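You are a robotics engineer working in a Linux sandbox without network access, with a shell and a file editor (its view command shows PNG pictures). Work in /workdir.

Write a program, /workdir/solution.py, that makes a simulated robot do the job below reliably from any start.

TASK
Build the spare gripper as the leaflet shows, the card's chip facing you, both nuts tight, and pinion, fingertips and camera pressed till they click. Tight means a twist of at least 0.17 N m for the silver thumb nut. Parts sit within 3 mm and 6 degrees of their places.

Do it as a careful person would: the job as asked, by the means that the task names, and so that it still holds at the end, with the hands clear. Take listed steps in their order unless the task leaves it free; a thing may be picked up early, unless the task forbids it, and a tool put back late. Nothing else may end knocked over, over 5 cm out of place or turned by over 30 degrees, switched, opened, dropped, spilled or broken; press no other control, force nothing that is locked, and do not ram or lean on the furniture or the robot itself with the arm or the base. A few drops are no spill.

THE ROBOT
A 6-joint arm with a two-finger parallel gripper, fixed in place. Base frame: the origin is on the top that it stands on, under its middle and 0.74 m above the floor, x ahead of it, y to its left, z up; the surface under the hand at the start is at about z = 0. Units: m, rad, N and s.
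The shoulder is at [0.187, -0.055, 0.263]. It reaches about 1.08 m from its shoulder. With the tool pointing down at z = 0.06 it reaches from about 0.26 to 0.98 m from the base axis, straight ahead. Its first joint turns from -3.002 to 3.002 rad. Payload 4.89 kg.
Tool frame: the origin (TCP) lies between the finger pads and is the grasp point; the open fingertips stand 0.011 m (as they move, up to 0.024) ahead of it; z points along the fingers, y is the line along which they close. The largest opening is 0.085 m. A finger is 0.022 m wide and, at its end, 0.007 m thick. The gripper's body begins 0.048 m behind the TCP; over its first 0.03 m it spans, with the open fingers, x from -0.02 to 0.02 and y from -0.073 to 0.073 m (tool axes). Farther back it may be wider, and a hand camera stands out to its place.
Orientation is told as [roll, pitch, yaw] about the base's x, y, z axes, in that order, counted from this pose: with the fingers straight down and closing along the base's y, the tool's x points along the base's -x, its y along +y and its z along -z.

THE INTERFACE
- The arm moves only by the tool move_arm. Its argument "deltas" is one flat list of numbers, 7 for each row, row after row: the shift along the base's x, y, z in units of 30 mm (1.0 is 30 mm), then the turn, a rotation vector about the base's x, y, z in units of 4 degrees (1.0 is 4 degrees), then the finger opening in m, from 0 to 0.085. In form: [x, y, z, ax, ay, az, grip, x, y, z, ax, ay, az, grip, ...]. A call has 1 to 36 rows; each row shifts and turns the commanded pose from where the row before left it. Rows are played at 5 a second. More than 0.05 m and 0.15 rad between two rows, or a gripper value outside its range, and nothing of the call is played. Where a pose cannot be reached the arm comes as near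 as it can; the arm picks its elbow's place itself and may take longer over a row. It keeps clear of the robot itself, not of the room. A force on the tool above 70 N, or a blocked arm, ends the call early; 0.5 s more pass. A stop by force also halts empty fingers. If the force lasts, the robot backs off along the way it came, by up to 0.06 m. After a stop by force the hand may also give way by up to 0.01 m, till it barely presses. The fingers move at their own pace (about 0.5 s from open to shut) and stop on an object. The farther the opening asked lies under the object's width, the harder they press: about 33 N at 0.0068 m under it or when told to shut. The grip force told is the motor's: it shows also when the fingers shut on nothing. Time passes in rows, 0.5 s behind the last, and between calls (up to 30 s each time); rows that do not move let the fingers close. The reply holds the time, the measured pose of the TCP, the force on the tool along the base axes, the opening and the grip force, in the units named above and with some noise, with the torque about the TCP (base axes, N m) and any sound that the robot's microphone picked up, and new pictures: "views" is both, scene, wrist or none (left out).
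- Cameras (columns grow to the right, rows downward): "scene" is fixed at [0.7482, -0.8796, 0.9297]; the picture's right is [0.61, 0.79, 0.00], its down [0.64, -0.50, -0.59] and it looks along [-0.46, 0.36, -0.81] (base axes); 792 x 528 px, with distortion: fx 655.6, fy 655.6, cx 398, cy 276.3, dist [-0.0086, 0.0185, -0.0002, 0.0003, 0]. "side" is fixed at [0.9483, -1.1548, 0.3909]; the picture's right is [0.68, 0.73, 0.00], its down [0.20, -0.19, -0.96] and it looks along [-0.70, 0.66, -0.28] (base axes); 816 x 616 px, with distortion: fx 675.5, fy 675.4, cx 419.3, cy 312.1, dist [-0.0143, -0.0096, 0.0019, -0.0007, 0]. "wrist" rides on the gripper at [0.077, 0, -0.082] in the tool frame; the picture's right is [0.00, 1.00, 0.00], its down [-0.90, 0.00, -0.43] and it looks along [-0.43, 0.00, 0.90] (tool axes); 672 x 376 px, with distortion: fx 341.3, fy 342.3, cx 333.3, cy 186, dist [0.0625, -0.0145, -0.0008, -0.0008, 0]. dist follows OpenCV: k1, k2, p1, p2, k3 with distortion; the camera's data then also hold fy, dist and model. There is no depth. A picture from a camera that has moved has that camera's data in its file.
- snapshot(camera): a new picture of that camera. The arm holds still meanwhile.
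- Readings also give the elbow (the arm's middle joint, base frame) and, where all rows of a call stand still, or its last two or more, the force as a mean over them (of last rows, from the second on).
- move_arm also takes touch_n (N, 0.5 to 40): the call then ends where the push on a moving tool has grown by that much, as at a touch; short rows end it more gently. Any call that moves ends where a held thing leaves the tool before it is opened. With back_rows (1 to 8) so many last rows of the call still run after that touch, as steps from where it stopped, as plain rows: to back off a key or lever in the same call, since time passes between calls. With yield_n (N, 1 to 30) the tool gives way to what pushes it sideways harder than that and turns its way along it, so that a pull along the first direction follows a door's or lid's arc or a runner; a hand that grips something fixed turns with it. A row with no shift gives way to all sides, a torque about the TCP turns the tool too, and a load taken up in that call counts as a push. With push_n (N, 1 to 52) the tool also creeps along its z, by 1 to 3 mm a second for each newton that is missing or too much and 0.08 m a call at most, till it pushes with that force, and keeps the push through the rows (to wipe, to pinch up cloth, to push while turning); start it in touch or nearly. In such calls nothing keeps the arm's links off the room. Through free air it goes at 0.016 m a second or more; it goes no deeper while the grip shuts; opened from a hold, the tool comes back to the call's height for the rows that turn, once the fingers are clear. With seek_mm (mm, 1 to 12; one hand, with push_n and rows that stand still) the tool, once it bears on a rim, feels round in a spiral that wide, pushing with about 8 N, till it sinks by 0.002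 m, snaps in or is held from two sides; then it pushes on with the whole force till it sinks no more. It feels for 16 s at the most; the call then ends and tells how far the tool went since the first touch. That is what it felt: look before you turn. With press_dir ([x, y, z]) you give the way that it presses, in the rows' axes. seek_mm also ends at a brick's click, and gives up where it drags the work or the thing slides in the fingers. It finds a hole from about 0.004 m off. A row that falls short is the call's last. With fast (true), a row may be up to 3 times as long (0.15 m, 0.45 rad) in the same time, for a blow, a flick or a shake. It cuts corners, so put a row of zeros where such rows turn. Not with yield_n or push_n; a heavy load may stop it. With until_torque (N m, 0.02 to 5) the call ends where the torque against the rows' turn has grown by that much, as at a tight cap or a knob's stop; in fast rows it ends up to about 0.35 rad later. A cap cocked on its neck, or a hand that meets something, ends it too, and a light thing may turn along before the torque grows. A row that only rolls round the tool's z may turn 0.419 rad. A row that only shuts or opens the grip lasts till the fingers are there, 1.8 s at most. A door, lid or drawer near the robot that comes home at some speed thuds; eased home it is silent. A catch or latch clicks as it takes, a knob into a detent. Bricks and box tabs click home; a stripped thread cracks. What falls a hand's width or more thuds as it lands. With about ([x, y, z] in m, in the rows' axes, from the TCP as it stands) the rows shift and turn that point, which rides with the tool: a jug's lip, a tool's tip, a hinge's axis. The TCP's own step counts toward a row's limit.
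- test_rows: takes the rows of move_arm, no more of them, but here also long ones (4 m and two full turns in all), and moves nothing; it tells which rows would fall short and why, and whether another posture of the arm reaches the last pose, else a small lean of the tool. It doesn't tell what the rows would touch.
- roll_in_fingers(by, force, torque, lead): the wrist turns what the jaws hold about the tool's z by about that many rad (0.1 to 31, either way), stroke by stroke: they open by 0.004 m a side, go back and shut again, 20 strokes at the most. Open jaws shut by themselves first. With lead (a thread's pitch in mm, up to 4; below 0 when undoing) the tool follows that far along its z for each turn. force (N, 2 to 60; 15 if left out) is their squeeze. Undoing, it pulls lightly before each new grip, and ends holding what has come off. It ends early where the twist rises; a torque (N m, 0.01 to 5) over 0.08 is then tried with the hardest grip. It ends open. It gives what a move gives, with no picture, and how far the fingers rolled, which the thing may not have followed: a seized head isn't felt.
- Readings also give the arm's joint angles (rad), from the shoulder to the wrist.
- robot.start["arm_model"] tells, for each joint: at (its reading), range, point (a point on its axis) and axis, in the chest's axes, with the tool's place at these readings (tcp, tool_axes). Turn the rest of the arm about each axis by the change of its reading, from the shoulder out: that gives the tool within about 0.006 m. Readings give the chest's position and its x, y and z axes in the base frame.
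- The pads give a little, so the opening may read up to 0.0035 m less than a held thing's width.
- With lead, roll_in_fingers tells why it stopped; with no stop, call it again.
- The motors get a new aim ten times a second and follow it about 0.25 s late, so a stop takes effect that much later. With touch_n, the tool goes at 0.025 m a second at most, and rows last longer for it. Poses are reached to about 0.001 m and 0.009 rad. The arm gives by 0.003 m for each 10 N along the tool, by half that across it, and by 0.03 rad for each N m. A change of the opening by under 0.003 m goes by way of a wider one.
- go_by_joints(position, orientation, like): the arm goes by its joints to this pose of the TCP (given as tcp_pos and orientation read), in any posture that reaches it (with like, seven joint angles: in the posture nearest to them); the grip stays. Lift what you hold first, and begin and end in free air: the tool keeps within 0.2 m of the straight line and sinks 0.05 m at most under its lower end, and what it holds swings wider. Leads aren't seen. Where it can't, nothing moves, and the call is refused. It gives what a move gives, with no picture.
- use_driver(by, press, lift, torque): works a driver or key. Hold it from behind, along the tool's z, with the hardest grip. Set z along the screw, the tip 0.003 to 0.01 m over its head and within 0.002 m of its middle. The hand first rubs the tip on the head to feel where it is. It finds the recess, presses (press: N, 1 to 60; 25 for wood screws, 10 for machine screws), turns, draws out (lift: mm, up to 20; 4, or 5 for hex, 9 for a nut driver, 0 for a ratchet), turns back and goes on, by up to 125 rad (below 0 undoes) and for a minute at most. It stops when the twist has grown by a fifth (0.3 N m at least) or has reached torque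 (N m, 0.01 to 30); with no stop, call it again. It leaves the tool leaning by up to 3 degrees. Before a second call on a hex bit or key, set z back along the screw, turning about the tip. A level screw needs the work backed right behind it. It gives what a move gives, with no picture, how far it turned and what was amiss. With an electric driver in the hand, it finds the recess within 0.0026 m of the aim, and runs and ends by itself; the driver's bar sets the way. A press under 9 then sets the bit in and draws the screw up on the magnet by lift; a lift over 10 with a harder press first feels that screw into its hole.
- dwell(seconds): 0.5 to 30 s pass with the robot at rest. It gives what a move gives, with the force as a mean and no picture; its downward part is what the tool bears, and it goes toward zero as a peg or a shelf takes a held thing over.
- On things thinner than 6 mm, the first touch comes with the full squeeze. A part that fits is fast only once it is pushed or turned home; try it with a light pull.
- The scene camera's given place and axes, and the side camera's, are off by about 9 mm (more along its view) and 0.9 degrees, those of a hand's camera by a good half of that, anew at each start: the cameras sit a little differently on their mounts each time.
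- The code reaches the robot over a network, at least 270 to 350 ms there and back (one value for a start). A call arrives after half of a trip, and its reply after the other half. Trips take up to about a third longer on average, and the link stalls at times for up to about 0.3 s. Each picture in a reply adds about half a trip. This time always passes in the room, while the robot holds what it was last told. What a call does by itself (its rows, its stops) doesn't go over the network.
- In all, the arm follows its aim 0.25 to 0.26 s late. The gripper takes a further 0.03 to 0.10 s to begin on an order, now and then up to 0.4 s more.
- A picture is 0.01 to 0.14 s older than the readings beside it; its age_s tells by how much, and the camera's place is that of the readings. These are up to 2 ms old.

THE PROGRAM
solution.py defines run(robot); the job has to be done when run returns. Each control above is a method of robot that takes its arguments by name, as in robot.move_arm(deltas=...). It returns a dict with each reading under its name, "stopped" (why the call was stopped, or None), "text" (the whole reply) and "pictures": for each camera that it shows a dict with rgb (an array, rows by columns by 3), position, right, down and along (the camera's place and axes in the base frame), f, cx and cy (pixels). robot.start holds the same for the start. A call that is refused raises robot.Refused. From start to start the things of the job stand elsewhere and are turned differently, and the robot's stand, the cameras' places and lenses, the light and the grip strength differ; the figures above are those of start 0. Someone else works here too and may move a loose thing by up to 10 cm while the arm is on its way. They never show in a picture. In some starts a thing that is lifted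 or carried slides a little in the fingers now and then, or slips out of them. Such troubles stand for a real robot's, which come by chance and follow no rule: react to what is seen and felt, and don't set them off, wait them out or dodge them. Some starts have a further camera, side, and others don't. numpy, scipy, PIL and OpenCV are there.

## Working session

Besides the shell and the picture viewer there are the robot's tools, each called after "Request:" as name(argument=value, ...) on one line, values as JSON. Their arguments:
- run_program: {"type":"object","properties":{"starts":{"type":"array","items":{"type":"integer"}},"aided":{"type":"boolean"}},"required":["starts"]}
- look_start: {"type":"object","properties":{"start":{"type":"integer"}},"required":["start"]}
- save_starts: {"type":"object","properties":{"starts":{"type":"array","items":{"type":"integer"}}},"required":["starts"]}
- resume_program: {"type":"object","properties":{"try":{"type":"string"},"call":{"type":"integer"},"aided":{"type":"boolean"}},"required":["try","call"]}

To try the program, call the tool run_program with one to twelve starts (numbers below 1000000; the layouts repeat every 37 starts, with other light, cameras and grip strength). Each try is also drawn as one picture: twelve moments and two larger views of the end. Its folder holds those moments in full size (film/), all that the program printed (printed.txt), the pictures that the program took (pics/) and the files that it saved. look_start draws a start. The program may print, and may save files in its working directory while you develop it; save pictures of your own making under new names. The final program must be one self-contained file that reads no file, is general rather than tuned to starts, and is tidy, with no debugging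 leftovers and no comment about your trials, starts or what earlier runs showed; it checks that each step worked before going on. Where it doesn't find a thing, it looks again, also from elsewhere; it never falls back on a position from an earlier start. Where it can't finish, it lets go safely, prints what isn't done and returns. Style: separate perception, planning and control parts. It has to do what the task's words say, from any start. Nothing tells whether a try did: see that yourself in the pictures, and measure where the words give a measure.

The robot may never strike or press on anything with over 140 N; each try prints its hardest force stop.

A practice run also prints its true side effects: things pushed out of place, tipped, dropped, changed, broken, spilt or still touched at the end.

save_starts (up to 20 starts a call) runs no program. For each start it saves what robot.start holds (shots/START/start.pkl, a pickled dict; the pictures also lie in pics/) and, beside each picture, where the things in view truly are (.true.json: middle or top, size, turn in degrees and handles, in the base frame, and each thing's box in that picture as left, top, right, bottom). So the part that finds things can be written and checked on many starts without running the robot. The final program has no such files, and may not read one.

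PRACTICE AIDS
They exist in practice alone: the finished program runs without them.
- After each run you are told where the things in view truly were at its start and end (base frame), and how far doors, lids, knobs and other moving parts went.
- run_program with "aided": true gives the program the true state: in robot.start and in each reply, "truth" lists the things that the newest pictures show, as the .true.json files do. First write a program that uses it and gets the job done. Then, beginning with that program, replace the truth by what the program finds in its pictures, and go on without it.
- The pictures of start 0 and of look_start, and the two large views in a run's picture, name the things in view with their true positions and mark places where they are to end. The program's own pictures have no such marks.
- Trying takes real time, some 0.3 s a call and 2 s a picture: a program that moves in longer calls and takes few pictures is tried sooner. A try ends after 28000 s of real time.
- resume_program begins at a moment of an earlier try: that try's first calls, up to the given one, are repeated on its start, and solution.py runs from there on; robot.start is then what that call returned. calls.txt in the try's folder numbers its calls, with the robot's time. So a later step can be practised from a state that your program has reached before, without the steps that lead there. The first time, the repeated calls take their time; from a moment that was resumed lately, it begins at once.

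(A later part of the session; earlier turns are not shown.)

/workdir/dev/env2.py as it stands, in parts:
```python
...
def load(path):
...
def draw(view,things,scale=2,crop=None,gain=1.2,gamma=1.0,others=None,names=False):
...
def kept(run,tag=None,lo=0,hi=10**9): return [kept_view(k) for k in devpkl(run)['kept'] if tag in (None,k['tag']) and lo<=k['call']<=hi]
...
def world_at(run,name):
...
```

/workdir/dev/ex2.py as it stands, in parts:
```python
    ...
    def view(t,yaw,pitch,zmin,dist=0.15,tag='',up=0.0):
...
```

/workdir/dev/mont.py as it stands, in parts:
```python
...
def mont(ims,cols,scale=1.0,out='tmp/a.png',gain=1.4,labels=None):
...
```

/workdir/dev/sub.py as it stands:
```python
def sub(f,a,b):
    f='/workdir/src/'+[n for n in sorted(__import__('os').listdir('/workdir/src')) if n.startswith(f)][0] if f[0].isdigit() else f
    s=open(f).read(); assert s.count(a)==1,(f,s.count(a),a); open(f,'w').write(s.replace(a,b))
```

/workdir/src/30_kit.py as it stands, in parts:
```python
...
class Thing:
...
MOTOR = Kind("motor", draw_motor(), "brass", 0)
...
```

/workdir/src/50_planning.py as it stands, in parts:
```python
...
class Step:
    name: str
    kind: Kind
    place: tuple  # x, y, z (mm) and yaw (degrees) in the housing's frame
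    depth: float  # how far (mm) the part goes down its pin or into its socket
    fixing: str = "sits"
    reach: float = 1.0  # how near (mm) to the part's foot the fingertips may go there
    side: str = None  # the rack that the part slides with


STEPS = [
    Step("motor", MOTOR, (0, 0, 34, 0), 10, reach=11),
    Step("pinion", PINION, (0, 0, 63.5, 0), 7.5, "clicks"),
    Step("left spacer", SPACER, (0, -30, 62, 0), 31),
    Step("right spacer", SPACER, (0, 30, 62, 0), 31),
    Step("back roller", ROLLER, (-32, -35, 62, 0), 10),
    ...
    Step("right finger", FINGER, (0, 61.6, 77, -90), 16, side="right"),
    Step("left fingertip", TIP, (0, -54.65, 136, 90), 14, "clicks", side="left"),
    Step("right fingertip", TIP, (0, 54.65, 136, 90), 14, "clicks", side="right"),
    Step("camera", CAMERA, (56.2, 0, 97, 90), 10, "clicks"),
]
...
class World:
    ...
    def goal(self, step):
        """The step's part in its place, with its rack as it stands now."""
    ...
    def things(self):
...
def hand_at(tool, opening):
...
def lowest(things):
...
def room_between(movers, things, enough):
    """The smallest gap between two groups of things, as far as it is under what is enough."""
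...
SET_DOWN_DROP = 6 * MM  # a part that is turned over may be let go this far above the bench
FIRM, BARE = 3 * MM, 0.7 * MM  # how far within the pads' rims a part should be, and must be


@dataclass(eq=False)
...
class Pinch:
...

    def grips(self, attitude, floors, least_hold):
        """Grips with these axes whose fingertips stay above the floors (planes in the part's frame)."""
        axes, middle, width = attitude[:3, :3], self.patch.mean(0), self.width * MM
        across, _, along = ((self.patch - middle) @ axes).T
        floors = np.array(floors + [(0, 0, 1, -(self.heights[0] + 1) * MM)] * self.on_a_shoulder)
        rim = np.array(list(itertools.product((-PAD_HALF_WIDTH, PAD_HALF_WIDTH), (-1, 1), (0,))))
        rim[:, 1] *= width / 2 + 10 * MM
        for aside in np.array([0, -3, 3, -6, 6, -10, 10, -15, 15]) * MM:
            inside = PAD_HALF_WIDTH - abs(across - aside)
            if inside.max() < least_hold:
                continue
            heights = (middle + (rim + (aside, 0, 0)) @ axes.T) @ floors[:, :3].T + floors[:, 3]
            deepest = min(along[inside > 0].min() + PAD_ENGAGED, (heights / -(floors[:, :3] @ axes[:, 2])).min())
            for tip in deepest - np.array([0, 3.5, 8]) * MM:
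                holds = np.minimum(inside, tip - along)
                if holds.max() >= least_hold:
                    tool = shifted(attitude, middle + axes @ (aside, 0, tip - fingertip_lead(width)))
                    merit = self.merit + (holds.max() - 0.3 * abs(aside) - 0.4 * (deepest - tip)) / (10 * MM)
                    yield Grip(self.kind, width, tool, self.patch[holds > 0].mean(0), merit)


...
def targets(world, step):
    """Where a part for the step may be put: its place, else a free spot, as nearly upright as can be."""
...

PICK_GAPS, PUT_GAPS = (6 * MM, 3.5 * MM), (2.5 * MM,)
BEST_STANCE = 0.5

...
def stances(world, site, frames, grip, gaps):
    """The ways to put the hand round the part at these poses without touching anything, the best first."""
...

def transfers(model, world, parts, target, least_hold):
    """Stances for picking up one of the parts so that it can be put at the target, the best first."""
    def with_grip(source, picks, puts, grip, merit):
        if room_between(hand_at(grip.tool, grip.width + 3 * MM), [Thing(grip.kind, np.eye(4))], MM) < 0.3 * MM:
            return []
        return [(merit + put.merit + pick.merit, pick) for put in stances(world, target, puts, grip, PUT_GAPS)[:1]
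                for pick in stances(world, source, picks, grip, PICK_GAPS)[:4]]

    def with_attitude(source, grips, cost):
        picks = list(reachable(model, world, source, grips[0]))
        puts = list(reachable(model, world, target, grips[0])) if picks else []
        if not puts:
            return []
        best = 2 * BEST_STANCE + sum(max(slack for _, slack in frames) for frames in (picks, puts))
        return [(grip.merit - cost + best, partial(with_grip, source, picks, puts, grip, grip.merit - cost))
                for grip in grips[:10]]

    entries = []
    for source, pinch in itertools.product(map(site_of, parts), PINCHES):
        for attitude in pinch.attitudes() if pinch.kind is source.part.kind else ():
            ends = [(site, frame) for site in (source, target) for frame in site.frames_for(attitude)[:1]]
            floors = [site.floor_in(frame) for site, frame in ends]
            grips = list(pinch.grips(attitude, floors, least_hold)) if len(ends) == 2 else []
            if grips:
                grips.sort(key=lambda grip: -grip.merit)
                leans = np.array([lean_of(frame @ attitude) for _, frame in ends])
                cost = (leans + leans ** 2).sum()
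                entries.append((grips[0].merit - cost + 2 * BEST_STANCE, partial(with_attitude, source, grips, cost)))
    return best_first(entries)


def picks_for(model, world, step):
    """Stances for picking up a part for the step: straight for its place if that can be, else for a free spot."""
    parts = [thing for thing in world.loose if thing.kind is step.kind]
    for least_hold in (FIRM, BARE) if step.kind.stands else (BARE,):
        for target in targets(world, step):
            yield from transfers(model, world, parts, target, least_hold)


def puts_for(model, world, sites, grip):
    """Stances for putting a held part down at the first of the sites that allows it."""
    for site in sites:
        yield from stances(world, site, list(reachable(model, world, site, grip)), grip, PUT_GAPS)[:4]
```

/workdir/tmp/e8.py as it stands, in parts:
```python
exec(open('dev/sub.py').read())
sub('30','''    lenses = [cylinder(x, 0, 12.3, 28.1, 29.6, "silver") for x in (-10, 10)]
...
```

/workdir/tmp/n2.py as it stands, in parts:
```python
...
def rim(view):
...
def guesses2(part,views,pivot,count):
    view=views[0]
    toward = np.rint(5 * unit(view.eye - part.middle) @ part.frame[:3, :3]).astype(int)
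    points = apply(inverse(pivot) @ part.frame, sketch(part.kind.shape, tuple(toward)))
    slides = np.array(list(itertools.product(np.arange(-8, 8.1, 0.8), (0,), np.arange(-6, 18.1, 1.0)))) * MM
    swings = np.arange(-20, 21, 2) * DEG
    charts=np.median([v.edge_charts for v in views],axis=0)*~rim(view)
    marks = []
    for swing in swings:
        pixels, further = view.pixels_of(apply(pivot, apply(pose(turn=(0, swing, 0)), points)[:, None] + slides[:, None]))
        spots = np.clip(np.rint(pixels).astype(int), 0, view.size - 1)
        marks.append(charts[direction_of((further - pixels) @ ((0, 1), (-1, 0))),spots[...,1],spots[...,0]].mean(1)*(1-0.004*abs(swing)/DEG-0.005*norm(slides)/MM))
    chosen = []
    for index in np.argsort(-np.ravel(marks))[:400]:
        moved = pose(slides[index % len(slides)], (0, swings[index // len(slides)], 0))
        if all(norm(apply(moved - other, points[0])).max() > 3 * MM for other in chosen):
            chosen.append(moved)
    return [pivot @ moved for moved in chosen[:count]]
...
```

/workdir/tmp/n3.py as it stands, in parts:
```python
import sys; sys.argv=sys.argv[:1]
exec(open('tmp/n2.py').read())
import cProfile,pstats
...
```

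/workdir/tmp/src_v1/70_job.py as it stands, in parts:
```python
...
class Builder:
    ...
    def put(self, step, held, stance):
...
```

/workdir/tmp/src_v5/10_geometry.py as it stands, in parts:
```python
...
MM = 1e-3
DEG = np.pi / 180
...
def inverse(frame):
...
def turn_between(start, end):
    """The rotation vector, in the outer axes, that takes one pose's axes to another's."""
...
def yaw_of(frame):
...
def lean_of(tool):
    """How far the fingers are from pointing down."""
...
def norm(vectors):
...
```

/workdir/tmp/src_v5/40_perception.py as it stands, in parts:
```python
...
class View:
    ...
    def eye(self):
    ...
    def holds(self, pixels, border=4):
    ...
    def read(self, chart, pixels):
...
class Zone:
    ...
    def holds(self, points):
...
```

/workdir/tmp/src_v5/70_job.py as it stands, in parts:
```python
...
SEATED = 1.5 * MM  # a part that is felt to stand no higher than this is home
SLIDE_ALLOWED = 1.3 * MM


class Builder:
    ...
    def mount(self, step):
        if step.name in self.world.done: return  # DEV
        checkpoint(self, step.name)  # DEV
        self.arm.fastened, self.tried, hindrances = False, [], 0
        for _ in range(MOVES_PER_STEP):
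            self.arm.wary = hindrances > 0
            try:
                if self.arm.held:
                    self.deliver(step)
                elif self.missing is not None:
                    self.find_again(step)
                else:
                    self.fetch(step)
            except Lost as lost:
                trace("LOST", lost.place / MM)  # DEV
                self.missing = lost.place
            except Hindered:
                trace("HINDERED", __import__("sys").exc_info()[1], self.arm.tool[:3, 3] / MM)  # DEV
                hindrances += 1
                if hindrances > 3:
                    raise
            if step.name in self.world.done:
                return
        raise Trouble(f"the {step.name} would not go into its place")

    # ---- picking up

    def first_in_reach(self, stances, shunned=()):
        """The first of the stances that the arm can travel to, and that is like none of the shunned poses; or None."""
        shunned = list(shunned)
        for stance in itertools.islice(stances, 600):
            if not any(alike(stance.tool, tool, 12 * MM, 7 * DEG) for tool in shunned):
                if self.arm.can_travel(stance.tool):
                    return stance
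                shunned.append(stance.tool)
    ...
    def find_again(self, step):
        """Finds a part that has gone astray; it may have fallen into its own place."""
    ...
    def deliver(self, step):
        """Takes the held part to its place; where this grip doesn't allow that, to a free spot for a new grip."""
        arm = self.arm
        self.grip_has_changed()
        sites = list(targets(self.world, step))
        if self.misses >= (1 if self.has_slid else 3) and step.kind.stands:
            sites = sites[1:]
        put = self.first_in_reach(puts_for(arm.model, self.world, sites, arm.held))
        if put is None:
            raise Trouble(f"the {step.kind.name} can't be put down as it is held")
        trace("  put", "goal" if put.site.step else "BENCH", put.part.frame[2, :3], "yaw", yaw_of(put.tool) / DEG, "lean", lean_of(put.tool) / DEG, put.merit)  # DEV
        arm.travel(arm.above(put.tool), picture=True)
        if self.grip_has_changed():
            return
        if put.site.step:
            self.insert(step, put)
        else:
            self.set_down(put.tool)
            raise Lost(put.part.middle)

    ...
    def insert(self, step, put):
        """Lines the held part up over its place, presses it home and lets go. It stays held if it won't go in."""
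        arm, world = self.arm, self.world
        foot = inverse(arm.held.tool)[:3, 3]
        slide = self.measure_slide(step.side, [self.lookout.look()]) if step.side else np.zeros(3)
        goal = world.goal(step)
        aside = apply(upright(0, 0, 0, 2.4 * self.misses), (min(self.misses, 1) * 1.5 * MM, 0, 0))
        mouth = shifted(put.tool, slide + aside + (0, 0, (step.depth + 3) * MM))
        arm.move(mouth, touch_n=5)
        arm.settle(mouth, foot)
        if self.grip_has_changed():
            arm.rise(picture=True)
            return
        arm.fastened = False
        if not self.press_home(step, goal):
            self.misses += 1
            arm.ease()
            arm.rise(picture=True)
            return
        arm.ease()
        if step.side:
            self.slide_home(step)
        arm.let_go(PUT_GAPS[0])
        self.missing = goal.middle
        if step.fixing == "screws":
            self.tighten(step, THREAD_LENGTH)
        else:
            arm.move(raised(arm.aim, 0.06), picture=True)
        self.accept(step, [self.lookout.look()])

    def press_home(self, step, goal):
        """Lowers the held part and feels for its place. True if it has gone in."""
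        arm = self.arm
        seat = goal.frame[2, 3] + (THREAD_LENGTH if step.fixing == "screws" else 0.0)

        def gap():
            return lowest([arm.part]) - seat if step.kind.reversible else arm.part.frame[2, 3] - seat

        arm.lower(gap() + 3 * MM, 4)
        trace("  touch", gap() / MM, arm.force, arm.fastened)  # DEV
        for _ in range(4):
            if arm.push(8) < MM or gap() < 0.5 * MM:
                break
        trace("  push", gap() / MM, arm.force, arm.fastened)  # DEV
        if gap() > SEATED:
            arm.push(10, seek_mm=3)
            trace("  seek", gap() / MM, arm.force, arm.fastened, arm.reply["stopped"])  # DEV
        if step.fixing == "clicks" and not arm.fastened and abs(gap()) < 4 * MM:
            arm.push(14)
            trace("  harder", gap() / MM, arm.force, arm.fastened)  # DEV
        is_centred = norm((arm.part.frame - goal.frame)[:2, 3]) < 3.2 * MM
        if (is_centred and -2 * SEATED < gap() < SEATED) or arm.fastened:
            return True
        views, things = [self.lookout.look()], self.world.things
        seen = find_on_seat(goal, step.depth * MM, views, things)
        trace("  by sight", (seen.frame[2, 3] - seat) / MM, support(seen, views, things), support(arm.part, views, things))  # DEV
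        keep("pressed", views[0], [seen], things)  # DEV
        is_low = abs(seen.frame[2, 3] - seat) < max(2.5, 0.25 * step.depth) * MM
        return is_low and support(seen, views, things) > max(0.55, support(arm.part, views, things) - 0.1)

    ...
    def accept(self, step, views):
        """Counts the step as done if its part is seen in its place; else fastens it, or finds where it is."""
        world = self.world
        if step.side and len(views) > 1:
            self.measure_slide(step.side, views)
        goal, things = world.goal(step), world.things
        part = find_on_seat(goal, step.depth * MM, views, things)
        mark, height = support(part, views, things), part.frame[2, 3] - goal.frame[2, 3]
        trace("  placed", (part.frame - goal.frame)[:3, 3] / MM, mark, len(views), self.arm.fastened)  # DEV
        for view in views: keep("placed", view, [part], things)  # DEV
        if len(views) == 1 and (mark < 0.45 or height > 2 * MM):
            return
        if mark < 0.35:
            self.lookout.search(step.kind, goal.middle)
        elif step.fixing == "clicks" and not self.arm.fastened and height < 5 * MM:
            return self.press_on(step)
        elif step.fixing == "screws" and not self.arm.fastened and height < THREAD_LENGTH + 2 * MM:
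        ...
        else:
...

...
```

```bash
cd /workdir; export OMP_NUM_THREADS=1 OPENBLAS_NUM_THREADS=1; python3 - <<'E'
exec(open('dev/sub.py').read())
sub('tmp/n2.py',"    charts=np.median([v.edge_charts for v in views],axis=0)*~rim(view)\n","    if not hasattr(view,'_ch'): view._ch={}\n    if len(views) not in view._ch:\n        c=[v.edge_charts for v in views]; view._ch[len(views)]=(c[0] if len(c)==1 else np.maximum(np.minimum(c[0],c[1]),np.minimum(np.maximum(c[0],c[1]),c[2])))*~rim(view)\n    charts=view._ch[len(views)]\n")
E
nohup python3 tmp/n2.py 0 > tmp/n2_0.log 2>&1 &
nohup python3 tmp/n2.py 1 > tmp/n2_1.log 2>&1 &
sleep 1; grep -n "fingertip" runs/027_start44/trace.txt | head; sed -n '/ 59[0-9] right fingertip/,+40p' runs/027_start44/trace.txt | cut -c1-220
```

```text
251: 554 left fingertip pick [313.5 -306.7 11.6] w 15.70 yaw -142.69 lean 0.00 1.10 0.47
255: 569   examine fingertip [260.8 -285.2 11.6] [-0.00 0.00 1.0] [[[260.7 -285.1 11.6] [0.00 0.00 1.0] 0.72]]
256: 570 left fingertip pick [260.7 -285.1 11.6] w 15.70 yaw -156.90 lean 0.00 1.10 0.46
268: 596 right fingertip pick [286.2 -350.6 11.6] w 15.70 yaw -144.64 lean 0.00 1.01 0.36
284: 642   examine fingertip [434.7 -462.1 11.0] [0.00 -1.00 -0.00] [[[434.2 -461.6 10.9] [0.00 -1.0 0.00] 0.61]]
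285: 643 right fingertip pick [434.2 -461.7 10.9] w 15.70 yaw -67.86 lean 50.00 1.00 0.50
307: 703   examine fingertip [409.0 -465.4 7.9] [-1.0 -0.00 -0.00] [[[408.6 -465.2 7.8] [-1.0 -0.00 0.00] 0.69]]
308: 704 right fingertip pick [408.6 -465.2 7.8] w 21.90 yaw -66.24 lean 50.00 0.92 0.50
322: 747   examine fingertip [391.1 -472.6 7.9] [-1.0 -0.00 -0.00] [[[390.6 -472.1 7.9] [-1.0 -0.00 0.00] 0.65]]
323: 748 right fingertip pick [390.6 -472.1 7.9] w 21.90 yaw -52.13 lean 50.00 0.92 0.50
 596 right fingertip pick [286.2 -350.6 11.6] w 15.70 yaw -144.64 lean 0.00 1.01 0.36
 597   sight [0.11 0.24 -0.00] 0.83
 598   sight [0.42 -0.43 -0.00] 0.88
 601   sight [0.03 0.06 -0.00] 0.84
 602   closed 15.90 [0.05 0.04 0.26]
 604   put goal [-0.00 0.00 1.0] yaw 0.02 lean 0.00 0.43
 606   SLID [7.4 -0.00 -5.3] [-14.2 0.00 0.00] 0.76
 607   put goal [-0.00 0.00 1.0] yaw 0.02 lean 14.22 0.18
 608   slide right [0.13 0.04] 0.21
 613   touch 13.09 [-0.90 0.20 0.20] False
 616   push 9.28 [1.4 0.08 7.5] False
 617      > the tool went since the first touch: [0.0022, -0.0017, -0.0003]
 617   seek 8.77 [1.3 -0.03 7.9] False None
 618   by sight 12.42 0.57 0.49
 624   put BENCH [0.00 0.00 1.0] yaw -60.00 lean 14.22 0.50
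 629 LOST [429.6 -449.5 17.6]
 642   examine fingertip [434.7 -462.1 11.0] [0.00 -1.00 -0.00] [[[434.2 -461.6 10.9] [0.00 -1.0 0.00] 0.61]]
 643 right fingertip pick [434.2 -461.7 10.9] w 15.70 yaw -67.86 lean 50.00 1.00 0.50
 646   sight [-0.19 0.16 0.00] 0.81
 647   sight [0.69 -0.32 0.00] 0.85
 650   sight [-0.03 -0.04 0.00] 0.85
 651   closed 16.00 [0.06 0.03 0.01]
 653   put goal [-0.00 0.00 1.0] yaw 0.02 lean 40.09 0.43
 655   slide right [] 0.21
 662   touch -2.85 [-0.30 -0.50 -0.50] False
 663   push -13.95 [0.23 -0.17 -0.26] False
 664   by sight 3.51 0.41 0.64
 667   put goal [-0.00 0.00 1.0] yaw 0.02 lean 40.09 0.43
 668   slide right [] 0.21
 671   touch -3.15 [0.00 -0.10 0.30] False
 672   push -14.75 [0.09 -0.01 -0.35] False
 673   by sight 7.90 0.46 0.60
 676   put goal [-0.00 0.00 1.0] yaw 0.02 lean 40.09 0.43
 677   slide right [] 0.21
 680   touch -2.95 [0.40 0.60 0.20] False
 681   push -14.32 [0.16 0.15 -0.17] False
 682   by sight 3.43 0.46 0.65
 685   put BENCH [0.00 0.00 1.0] yaw -90.00 lean 40.09 0.49
 690 LOST [429.6 -449.5 17.6]
 703   examine fingertip [409.0 -465.4 7.9] [-1.0 -0.00 -0.00] [[[408.6 -465.2 7.8] [-1.0 -0.00 0.00] 0.69]]
 704 right fingertip pick [408.6 -465.2 7.8] w 21.90 yaw -66.24 lean 50.00 0.92 0.50
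```

```bash
cd /workdir; for r in 027_start44 027_start51 027_start54 027_start66 027_start41 021_start12 021_start18 020_start11; do echo == $r; grep -E "pick|touch|push|seek|harder|by sight" runs/$r/trace.txt | awk '/pick/{name=$2" "$3} /seek/{print name, "|", prev, "|", $0} {prev=$0}' | cut -c1-230 | sed 's/  */ /g'; done
```

```text
== 027_start44
bracket pick | 344 > the tool went since the first touch: [0.0026, -0.0001, -0.0003] | 344 seek 15.58 [-0.60 0.45 7.8] False None
bracket pick | 357 > the tool went since the first touch: [-0.0013, 0.0008, -0.016] stopped in row 5: it sank and bears again, or is held from two sides; the commanded pose is now the measured one | 357 seek -1.29 [-0.49 
bracket pick | 406 > the tool went since the first touch: [0.0004, 0.0023, -0.0014] | 406 seek 17.27 [-0.30 0.53 7.6] False None
bracket pick | 422 > the tool went since the first touch: [0.0007, -0.0031, -0.0006] | 422 seek 20.73 [-0.41 0.04 7.8] False None
bracket pick | 437 > the tool went since the first touch: [0.0007, 0.0021, -0.0005] | 437 seek 20.04 [-0.56 0.10 7.7] False None
bracket pick | 453 > the tool went since the first touch: [0.0085, 0.0004, -0.0444] stopped in row 5: it sank and bears again, or is held from two sides; the commanded pose is now the measured one | 453 seek -24.50 [0.44 
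right fingertip | 617 > the tool went since the first touch: [0.0022, -0.0017, -0.0003] | 617 seek 8.77 [1.3 -0.03 7.9] False None
== 027_start51
== 027_start54
== 027_start66
back roller | 133 > the tool went since the first touch: [-0.0006, 0.0006, 0.0] stopped in row 5: it sank and bears again, or is held from two sides; the commanded pose is now the measured one | 133 seek -0.23 [0.92 1.3 7
card pick | 383 > the tool went since the first touch: [-0.002, 0.0011, 0.0] stopped in row 5: it sank and bears again, or is held from two sides; the commanded pose is now the measured one | 383 seek -0.04 [0.17 1.3 6.6]
== 027_start41
bracket pick | 372 > the tool went since the first touch: [-0.0002, 0.0022, -0.0019] | 372 seek 18.14 [-0.68 0.45 7.6] False None
bracket pick | 388 > the tool went since the first touch: [0.0017, -0.0004, -0.018] stopped in row 5: it sank and bears again, or is held from two sides; the commanded pose is now the measured one | 388 seek 0.30 [-0.31 0
right finger | 467 > the tool went since the first touch: [0.0013, -0.0025, -0.0001] | 467 seek 2.09 [-0.37 0.32 7.9] False None
right finger | 511 > the tool went since the first touch: [0.001, -0.0037, -0.0158] stopped in row 5: it sank and bears again, or is held from two sides; the commanded pose is now the measured one | 511 seek 0.15 [-0.69 0
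== 021_start12
== 021_start18
== 020_start11
```

```bash
cd /workdir; tail -12 runs/027_start47/trace.txt | cut -c1-250; ls runs/027_start47; cat tmp/k7.py; cat tmp/m4.py
```

```text
  14 housing [269.5 -490.0 0.00] 0.32 [0.78 0.76 0.78 0.76 0.80 0.78 0.77]
  31 survey [269.5 -490.0] 0.40 21 [cove0.93 hold0.74 card0.29 brac0.75 fing0.82 fing0.76 moto0.79 pini0.68 spac0.95 spac0.95 end 0.92 end 0.91 came0.67 fing0.80 fing0.68 rack0.83 rack0.75 thum0.79 thum0.77 roll0.80 roll0.52 leaf0.59]
  32 motor pick [354.9 -536.1 18.2] w 24.60 yaw -45.14 lean 0.00 0.96 0.49
  33   sight [0.06 -0.16 -0.00] 0.70
  34   sight [-0.06 -0.12 -0.00] 0.77
  36   sight [0.36 -0.05 0.00] 0.75
  37   closed 24.90 [0.34 -0.06 0.28]
  39   put goal [0.00 0.00 1.0] yaw -89.98 lean 0.00 0.50
  40      > stopped in row 15: the held thing left the tool; the commanded pose is now the measured one
  40 LOST [304.6 -509.9 105.0]
  50   examine motor [306.3 -609.7 12.1] [-1.0 -0.00 0.00] [[[306.5 -610.1 12.1] [-1.0 0.00 0.00] 0.53]]
  51 real time 542.87 cpu 252.79 rss 457
calls.txt
dev.pkl
film
film.png
pics
printed.txt
solution.py
trace.txt
exec(open('dev/env2.py').read())
w0,m=world_at('022_start15','motor')
def world_for(s,upto):
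    tr=truth(s); b=next(t for t in tr if t.kind is BRACKET); c=next(t for t in tr if t.kind is CARD)
    d=(b.middle-c.middle)[:2]; yaw=np.arctan2(d[1],d[0]); h=Thing(HOLDER,upright(*b.middle[:2],0,yaw)@pose((-0.04,0,0)))
    w=World(w0.housing); i=[st.name for st in STEPS].index(upto); w.done=[st.name for st in STEPS[:i]]
    w.loose=[h]+[t for t in tr if t.kind in [st.kind for st in STEPS[i:]]]
    return w,STEPS[i]
if __name__=='__main__':
  for s in map(int,sys.argv[2:]):
    w,step=world_for(s,sys.argv[1]); t0=time.time(); out=[]; seen=[]
    for p in itertools.islice(picks_for(m,w,step),200):
        if not any(alike(p.tool,t,12*MM,7*DEG) for t in seen):
            seen.append(p.tool); out.append(f"w{p.grip.width/MM:.0f},y{yaw_of(p.tool)/DEG:.0f},l{lean_of(p.tool)/DEG:.0f},g{p.grip.merit:.2f},m{p.merit:.2f},r{room_between(hand_at(p.tool,p.opening),w.scenery,0.02)/MM:.0f},q{m.solve(p.tool)[2]/DEG:.0f}")
        if len(out)==3: break
    print(s,out,round(time.time()-t0,1))
exec(open('tmp/k7.py').read().split("if __name__")[0])
w,step=world_for(0,'card'); w.loose=[t for t in w.loose if t.kind is not CARD]
for rest in CARD.rests[1:]:
  for yaw in (0,90,180,270):
    c=Thing(CARD,upright(0.42,-0.6,0,yaw*DEG)@shifted(rest,-apply(rest,CARD.shape.middle)*(1,1,0))); w.loose.append(c); t0=time.time()
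    p=next(transfers(m,w,[c],next(targets(w,step)),BARE),None)
    print(rest[2,1].round(),yaw,p and (round(lean_of(p.tool)/DEG),round(yaw_of(p.tool)/DEG),round(p.grip.merit,2),p.grip.contact/MM,round(lowest(hand_at(p.tool,p.grip.width))/MM,1)),round(time.time()-t0,1)); w.loose.pop()
```

```bash
cd /workdir; export OMP_NUM_THREADS=1 OPENBLAS_NUM_THREADS=1; cat > tmp/n4.py <<'E'
exec(open('dev/env2.py').read())
vs=kept('027_start47','examine')
mont([draw(v,v.things,scale=3,crop=70,gain=1.0,others=v.others) for v in vs],3,gain=1.1)
print(vs[0].things[0].frame*1000)
E
python3 tmp/n4.py
```

```text
[[    0.   -896.    444.1   298.4]
 [    0.    444.1   896.   -626.3]
 [-1000.      0.      0.     12.1]
 [    0.      0.      0.   1000. ]]
```

View /workdir/tmp/a.png

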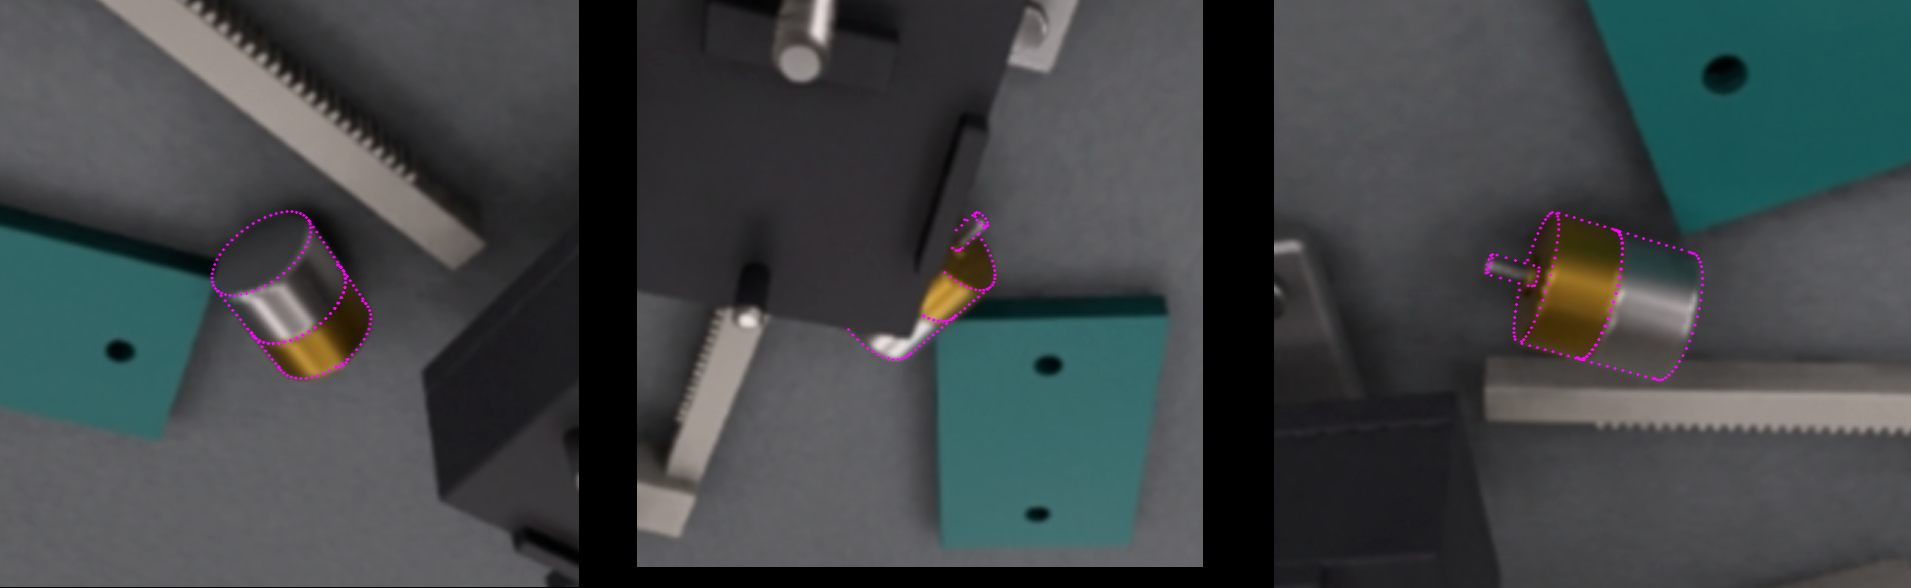

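```bash
cd /workdir; export OMP_NUM_THREADS=1 OPENBLAS_NUM_THREADS=1; python3 - <<'E'
exec(open('dev/sub.py').read())
sub('50','''FIRM, BARE = 3 * MM, 0.7 * MM  # how far within the pads' rims a part should be, and must be

''','''PUT_GAP = 2.5 * MM  # how far each finger opens to let go


@dataclass
class Standard:
    """What is asked of a grip, and how closely it is looked for."""
    hold: float  # how far within the pads' rims the part must be
    gaps: tuple  # how far each open finger may stand from the part
    shortfalls: tuple  # how much (mm) less deep than possible the fingers may go
    choices: int  # how many grips from each direction are weighed


FIRM = Standard(3 * MM, (6 * MM, 3.5 * MM), (0, 3.5, 8), 10)
BARE = replace(FIRM, hold=0.7 * MM)
CRAMPED = Standard(1.2 * MM, (4 * MM, 2 * MM), tuple(np.arange(0, 17, 1.5)), 60)

''')
sub('50','def grips(self, attitude, floors, least_hold):','def grips(self, attitude, floors, standard):')
sub('50','if inside.max() < least_hold:','if inside.max() < standard.hold:')
sub('50','for tip in deepest - np.array([0, 3.5, 8]) * MM:','for tip in deepest - np.array(standard.shortfalls) * MM:')
sub('50','if holds.max() >= least_hold:','if holds.max() >= standard.hold:')
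sub('50','''PICK_GAPS, PUT_GAPS = (6 * MM, 3.5 * MM), (2.5 * MM,)
''','')
sub('50','def transfers(model, world, parts, target, least_hold):','def transfers(model, world, parts, target, standard):')
sub('50','''        if room_between(hand_at(grip.tool, grip.width + 3 * MM), [Thing(grip.kind, np.eye(4))], MM) < 0.3 * MM:
            return []
        return [(merit + put.merit + pick.merit, pick) for put in stances(world, target, puts, grip, PUT_GAPS)[:1]
                for pick in stances(world, source, picks, grip, PICK_GAPS)[:4]]
''','''        if room_between(hand_at(grip.tool, grip.width + 3 * MM), [Thing(grip.kind, np.eye(4))], MM) < 0.3 * MM:
            return []
        picks = stances(world, source, picks, grip, standard.gaps)[:4]
        puts = stances(world, target, puts, grip, (PUT_GAP,))[:1] if picks else []
        return [(merit + put.merit + pick.merit, pick) for put in puts for pick in picks]
''')
sub('50','for grip in grips[:10]]','for grip in grips[:standard.choices]]')
sub('50','grips = list(pinch.grips(attitude, floors, least_hold))','grips = list(pinch.grips(attitude, floors, standard))')
sub('50','''    for least_hold in (FIRM, BARE) if step.kind.stands else (BARE,):
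        for target in targets(world, step):
            yield from transfers(model, world, parts, target, least_hold)
''','''    for standard in (FIRM, BARE, CRAMPED) if step.kind.stands else (BARE, CRAMPED):
        for target in targets(world, step):
            yield from transfers(model, world, parts, target, standard)
''')
sub('50','grip)), grip, PUT_GAPS)[:4]','grip)), grip, (PUT_GAP,))[:4]')
s=open('src/70_job.py').read().replace('PUT_GAPS[0]','PUT_GAP'); open('src/70_job.py','w').write(s)
E
cat > tmp/n5.py <<'E'
exec(open('dev/env2.py').read())
w,m=world_at('027_start47','motor'); v=kept('027_start47','examine')[0]
w.loose=[t for t in w.loose if t.kind is not MOTOR]+v.things
for std in (FIRM,BARE,CRAMPED):
  for i,t in enumerate(targets(w,STEPS[0])):
    t0=time.time(); p=next(transfers(m,w,v.things,t,std),None)
    print(std.hold,i,p and (round(lean_of(p.tool)/DEG),round(yaw_of(p.tool)/DEG),round(p.grip.merit,2),p.opening/MM,round(lowest(hand_at(p.tool,p.grip.width))/MM,1)),round(time.time()-t0,1),flush=True)
E
timeout 550 python3 tmp/n5.py; cat tmp/n2_?.log
```

```text
0.003 0 None 2.2
0.003 1 None 1.6
0.003 2 None 8.8
0.0007 0 None 1.1
0.0007 1 None 2.2
0.0007 2 None 7.8
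0.0012 0 None 1.5
0.0012 1 None 2.3
0.0012 2 (0, -116, np.float64(-0.33), 28.6, np.float64(10.0)) 8.8
```

```bash
cd /workdir; python3 - <<'E'
exec(open('dev/sub.py').read())
sub('50','''    side: str = None  # the rack that the part slides with
''','''    side: str = None  # the rack that the part slides with
    base: str = None  # the step whose part carries this one, and would come out with it if it jammed
''')
sub('50','7.5, "clicks"),','7.5, "clicks", base="motor"),')
sub('50','14, "clicks", side="left"),','14, "clicks", side="left", base="left finger"),')
sub('50','14, "clicks", side="right"),','14, "clicks", side="right", base="right finger"),')
sub('50','10, "clicks"),','10, "clicks", base="bracket"),')
sub('70','''SLIDE_ALLOWED = 1.3 * MM
''','''ENTERED = 3 * MM  # a part that has gone this far down its pin stays on it
SLIDE_ALLOWED = 1.3 * MM
''')
sub('70','self.arm.fastened, self.tried, hindrances = False, [], 0','self.arm.fastened, self.tried, self.misses, hindrances = False, [], 0, 0')
sub('70','''                    self.find_again(step)
                else:
''','''                    self.find_again(step)
                elif self.misses and step.base:
                    self.remount(step.base)
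                else:
''')
sub('70','''    # ---- picking up
''','''    def remount(self, name):
        """Makes sure that a mounted part is still in its place, and puts it back if it is not."""
        step = next(step for step in STEPS if step.name == name)
        self.world.done.remove(name)
        self.missing = self.world.goal(step).middle
        self.mount(step)
        self.misses = 0

    # ---- picking up
''')
sub('70','if self.misses >= (1 if self.has_slid else 3) and step.kind.stands:','if step.kind.stands and self.misses + self.has_slid >= (1 if step.base else 2):')
sub('70','''        """Lowers the held part and feels for its place. True if it has gone in."""''','''        """Lowers the held part and feels for its place. True if it has gone in, or too far to be pulled off."""''')
sub('70','''        if (is_centred and -2 * SEATED < gap() < SEATED) or arm.fastened:''','''        if arm.fastened or (is_centred and -2 * SEATED < gap() < (step.depth * MM - ENTERED if step.base else SEATED)):''')
sub('70','not self.arm.fastened and height < 5 * MM:','not self.arm.fastened and height < step.depth * MM - ENTERED / 2:')
E
sleep 400; cat tmp/n2_?.log
```

```text
255 508.44622468948364
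255 522.6579580307007
```

```bash
cd /workdir; export OMP_NUM_THREADS=1 OPENBLAS_NUM_THREADS=1; cat > tmp/n6.py <<'E'
exec(open('dev/env2.py').read())
import collections
R=[r for i in (0,1) for r in pickle.load(open(f'tmp/n2_{i}.pkl','rb'))]
def delta(a,b,pivot):  # slide of the pivot & swing between part frames a->b
    m=inverse(pivot)@b@inverse(a)@pivot; return norm(m[:3,3])/MM, norm(turn_between(a,b))/DEG
def err(true,f):
    e=inverse(true)@f; return norm(e[:2,3])/MM, abs(e[2,3])/MM, norm(turn_between(true,f))/DEG
def bad(true,f):
    e=err(true,f); return e[0]>2.0 or e[1]>3 or e[2]>4
def choose(r,key,a,b,margin,px,vain=0.4,rel=0.0,col=0.12):
    c=r[key]; sc=[]
    for f,(bo,sh,cs,mn),way in c:
        s,w=delta(r['belief'],f,r['pivot']); sc.append(bo-vain*sh-(a*s+b*w)*(1+rel*sh/100)-1000*(cs<c[0][1][2]-col))
    i=1+int(np.argmax(sc[1:]))
    return c[i][0] if sc[i]>sc[0]+margin*c[0][1][1] and c[i][2]>px else None
def stats(key,*p,show=False,**k):
    n=collections.Counter()
    for r in R:
        f=choose(r,key,*p,**k); j=r['j']
        if j==0:
            n['n0']+=1; n['fire0']+=f is not None; n['bad0']+=f is not None and bad(r['true'],f)
            if show and f is not None: print('  FIRE',r['run'],r['call'],r['kind'],np.array(err(r['true'],f)))
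        else:
            need=bad(r['true'],r['belief']); n[f'need{j}']+=need
            n[f'miss{j}']+=need and f is None; n[f'wrong{j}']+=f is not None and bad(r['true'],f)
            if show and bad(r['true'],r['belief'] if f is None else f): print('  ','MISS' if f is None else 'WRONG',j,r['run'],r['call'],r['kind'],r['d'],np.array(err(r['true'],r['belief'] if f is None else f)),'best',np.array(min((err(r['true'],c[0]) for c in r[key]),key=sum)))
    return dict(sorted(n.items()))
if __name__=='__main__':
  for key in('multi','single'):
    for a,b in((0,0),(0.3,0.3),(0.5,1),(0.3,1),(1,2)):
        for margin in(0.03,0.08,0.15): print(key,a,b,margin,{k:int(v) for k,v in stats(key,a,b,margin,3).items()})
E
python3 tmp/n6.py
```

```text
multi 0 0 0.03 {'bad0': 26, 'fire0': 40, 'miss1': 6, 'miss2': 5, 'n0': 170, 'need1': 126, 'need2': 162, 'wrong1': 35, 'wrong2': 39}
multi 0 0 0.08 {'bad0': 22, 'fire0': 27, 'miss1': 12, 'miss2': 5, 'n0': 170, 'need1': 126, 'need2': 162, 'wrong1': 33, 'wrong2': 39}
multi 0 0 0.15 {'bad0': 9, 'fire0': 14, 'miss1': 23, 'miss2': 9, 'n0': 170, 'need1': 126, 'need2': 162, 'wrong1': 27, 'wrong2': 39}
multi 0.3 0.3 0.03 {'bad0': 23, 'fire0': 35, 'miss1': 8, 'miss2': 5, 'n0': 170, 'need1': 126, 'need2': 162, 'wrong1': 30, 'wrong2': 37}
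multi 0.3 0.3 0.08 {'bad0': 12, 'fire0': 17, 'miss1': 17, 'miss2': 7, 'n0': 170, 'need1': 126, 'need2': 162, 'wrong1': 26, 'wrong2': 35}
multi 0.3 0.3 0.15 {'bad0': 3, 'fire0': 8, 'miss1': 27, 'miss2': 13, 'n0': 170, 'need1': 126, 'need2': 162, 'wrong1': 23, 'wrong2': 33}
multi 0.5 1 0.03 {'bad0': 17, 'fire0': 26, 'miss1': 11, 'miss2': 9, 'n0': 170, 'need1': 126, 'need2': 162, 'wrong1': 25, 'wrong2': 35}
multi 0.5 1 0.08 {'bad0': 9, 'fire0': 14, 'miss1': 18, 'miss2': 11, 'n0': 170, 'need1': 126, 'need2': 162, 'wrong1': 23, 'wrong2': 35}
multi 0.5 1 0.15 {'bad0': 2, 'fire0': 7, 'miss1': 33, 'miss2': 21, 'n0': 170, 'need1': 126, 'need2': 162, 'wrong1': 19, 'wrong2': 32}
multi 0.3 1 0.03 {'bad0': 17, 'fire0': 26, 'miss1': 10, 'miss2': 7, 'n0': 170, 'need1': 126, 'need2': 162, 'wrong1': 25, 'wrong2': 37}
multi 0.3 1 0.08 {'bad0': 9, 'fire0': 14, 'miss1': 18, 'miss2': 10, 'n0': 170, 'need1': 126, 'need2': 162, 'wrong1': 24, 'wrong2': 36}
multi 0.3 1 0.15 {'bad0': 3, 'fire0': 8, 'miss1': 31, 'miss2': 21, 'n0': 170, 'need1': 126, 'need2': 162, 'wrong1': 20, 'wrong2': 33}
multi 1 2 0.03 {'bad0': 7, 'fire0': 14, 'miss1': 17, 'miss2': 15, 'n0': 170, 'need1': 126, 'need2': 162, 'wrong1': 19, 'wrong2': 34}
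multi 1 2 0.08 {'bad0': 3, 'fire0': 8, 'miss1': 25, 'miss2': 25, 'n0': 170, 'need1': 126, 'need2': 162, 'wrong1': 18, 'wrong2': 33}
multi 1 2 0.15 {'bad0': 2, 'fire0': 7, 'miss1': 38, 'miss2': 33, 'n0': 170, 'need1': 126, 'need2': 162, 'wrong1': 16, 'wrong2': 28}
single 0 0 0.03 {'bad0': 30, 'fire0': 49, 'miss1': 4, 'miss2': 5, 'n0': 170, 'need1': 126, 'need2': 162, 'wrong1': 35, 'wrong2': 50}
single 0 0 0.08 {'bad0': 18, 'fire0': 25, 'miss1': 9, 'miss2': 6, 'n0': 170, 'need1': 126, 'need2': 162, 'wrong1': 33, 'wrong2': 49}
single 0 0 0.15 {'bad0': 8, 'fire0': 12, 'miss1': 16, 'miss2': 12, 'n0': 170, 'need1': 126, 'need2': 162, 'wrong1': 27, 'wrong2': 45}
single 0.3 0.3 0.03 {'bad0': 17, 'fire0': 33, 'miss1': 8, 'miss2': 8, 'n0': 170, 'need1': 126, 'need2': 162, 'wrong1': 24, 'wrong2': 44}
single 0.3 0.3 0.08 {'bad0': 11, 'fire0': 17, 'miss1': 15, 'miss2': 10, 'n0': 170, 'need1': 126, 'need2': 162, 'wrong1': 21, 'wrong2': 41}
single 0.3 0.3 0.15 {'bad0': 5, 'fire0': 8, 'miss1': 20, 'miss2': 14, 'n0': 170, 'need1': 126, 'need2': 162, 'wrong1': 21, 'wrong2': 40}
single 0.5 1 0.03 {'bad0': 11, 'fire0': 25, 'miss1': 13, 'miss2': 10, 'n0': 170, 'need1': 126, 'need2': 162, 'wrong1': 14, 'wrong2': 44}
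single 0.5 1 0.08 {'bad0': 7, 'fire0': 13, 'miss1': 16, 'miss2': 10, 'n0': 170, 'need1': 126, 'need2': 162, 'wrong1': 14, 'wrong2': 44}
single 0.5 1 0.15 {'bad0': 4, 'fire0': 7, 'miss1': 23, 'miss2': 19, 'n0': 170, 'need1': 126, 'need2': 162, 'wrong1': 14, 'wrong2': 41}
single 0.3 1 0.03 {'bad0': 16, 'fire0': 29, 'miss1': 11, 'miss2': 10, 'n0': 170, 'need1': 126, 'need2': 162, 'wrong1': 17, 'wrong2': 45}
single 0.3 1 0.08 {'bad0': 9, 'fire0': 15, 'miss1': 16, 'miss2': 10, 'n0': 170, 'need1': 126, 'need2': 162, 'wrong1': 15, 'wrong2': 45}
single 0.3 1 0.15 {'bad0': 5, 'fire0': 8, 'miss1': 21, 'miss2': 17, 'n0': 170, 'need1': 126, 'need2': 162, 'wrong1': 15, 'wrong2': 42}
single 1 2 0.03 {'bad0': 7, 'fire0': 20, 'miss1': 15, 'miss2': 16, 'n0': 170, 'need1': 126, 'need2': 162, 'wrong1': 14, 'wrong2': 45}
single 1 2 0.08 {'bad0': 6, 'fire0': 11, 'miss1': 20, 'miss2': 22, 'n0': 170, 'need1': 126, 'need2': 162, 'wrong1': 12, 'wrong2': 42}
single 1 2 0.15 {'bad0': 2, 'fire0': 5, 'miss1': 29, 'miss2': 31, 'n0': 170, 'need1': 126, 'need2': 162, 'wrong1': 12, 'wrong2': 36}
```

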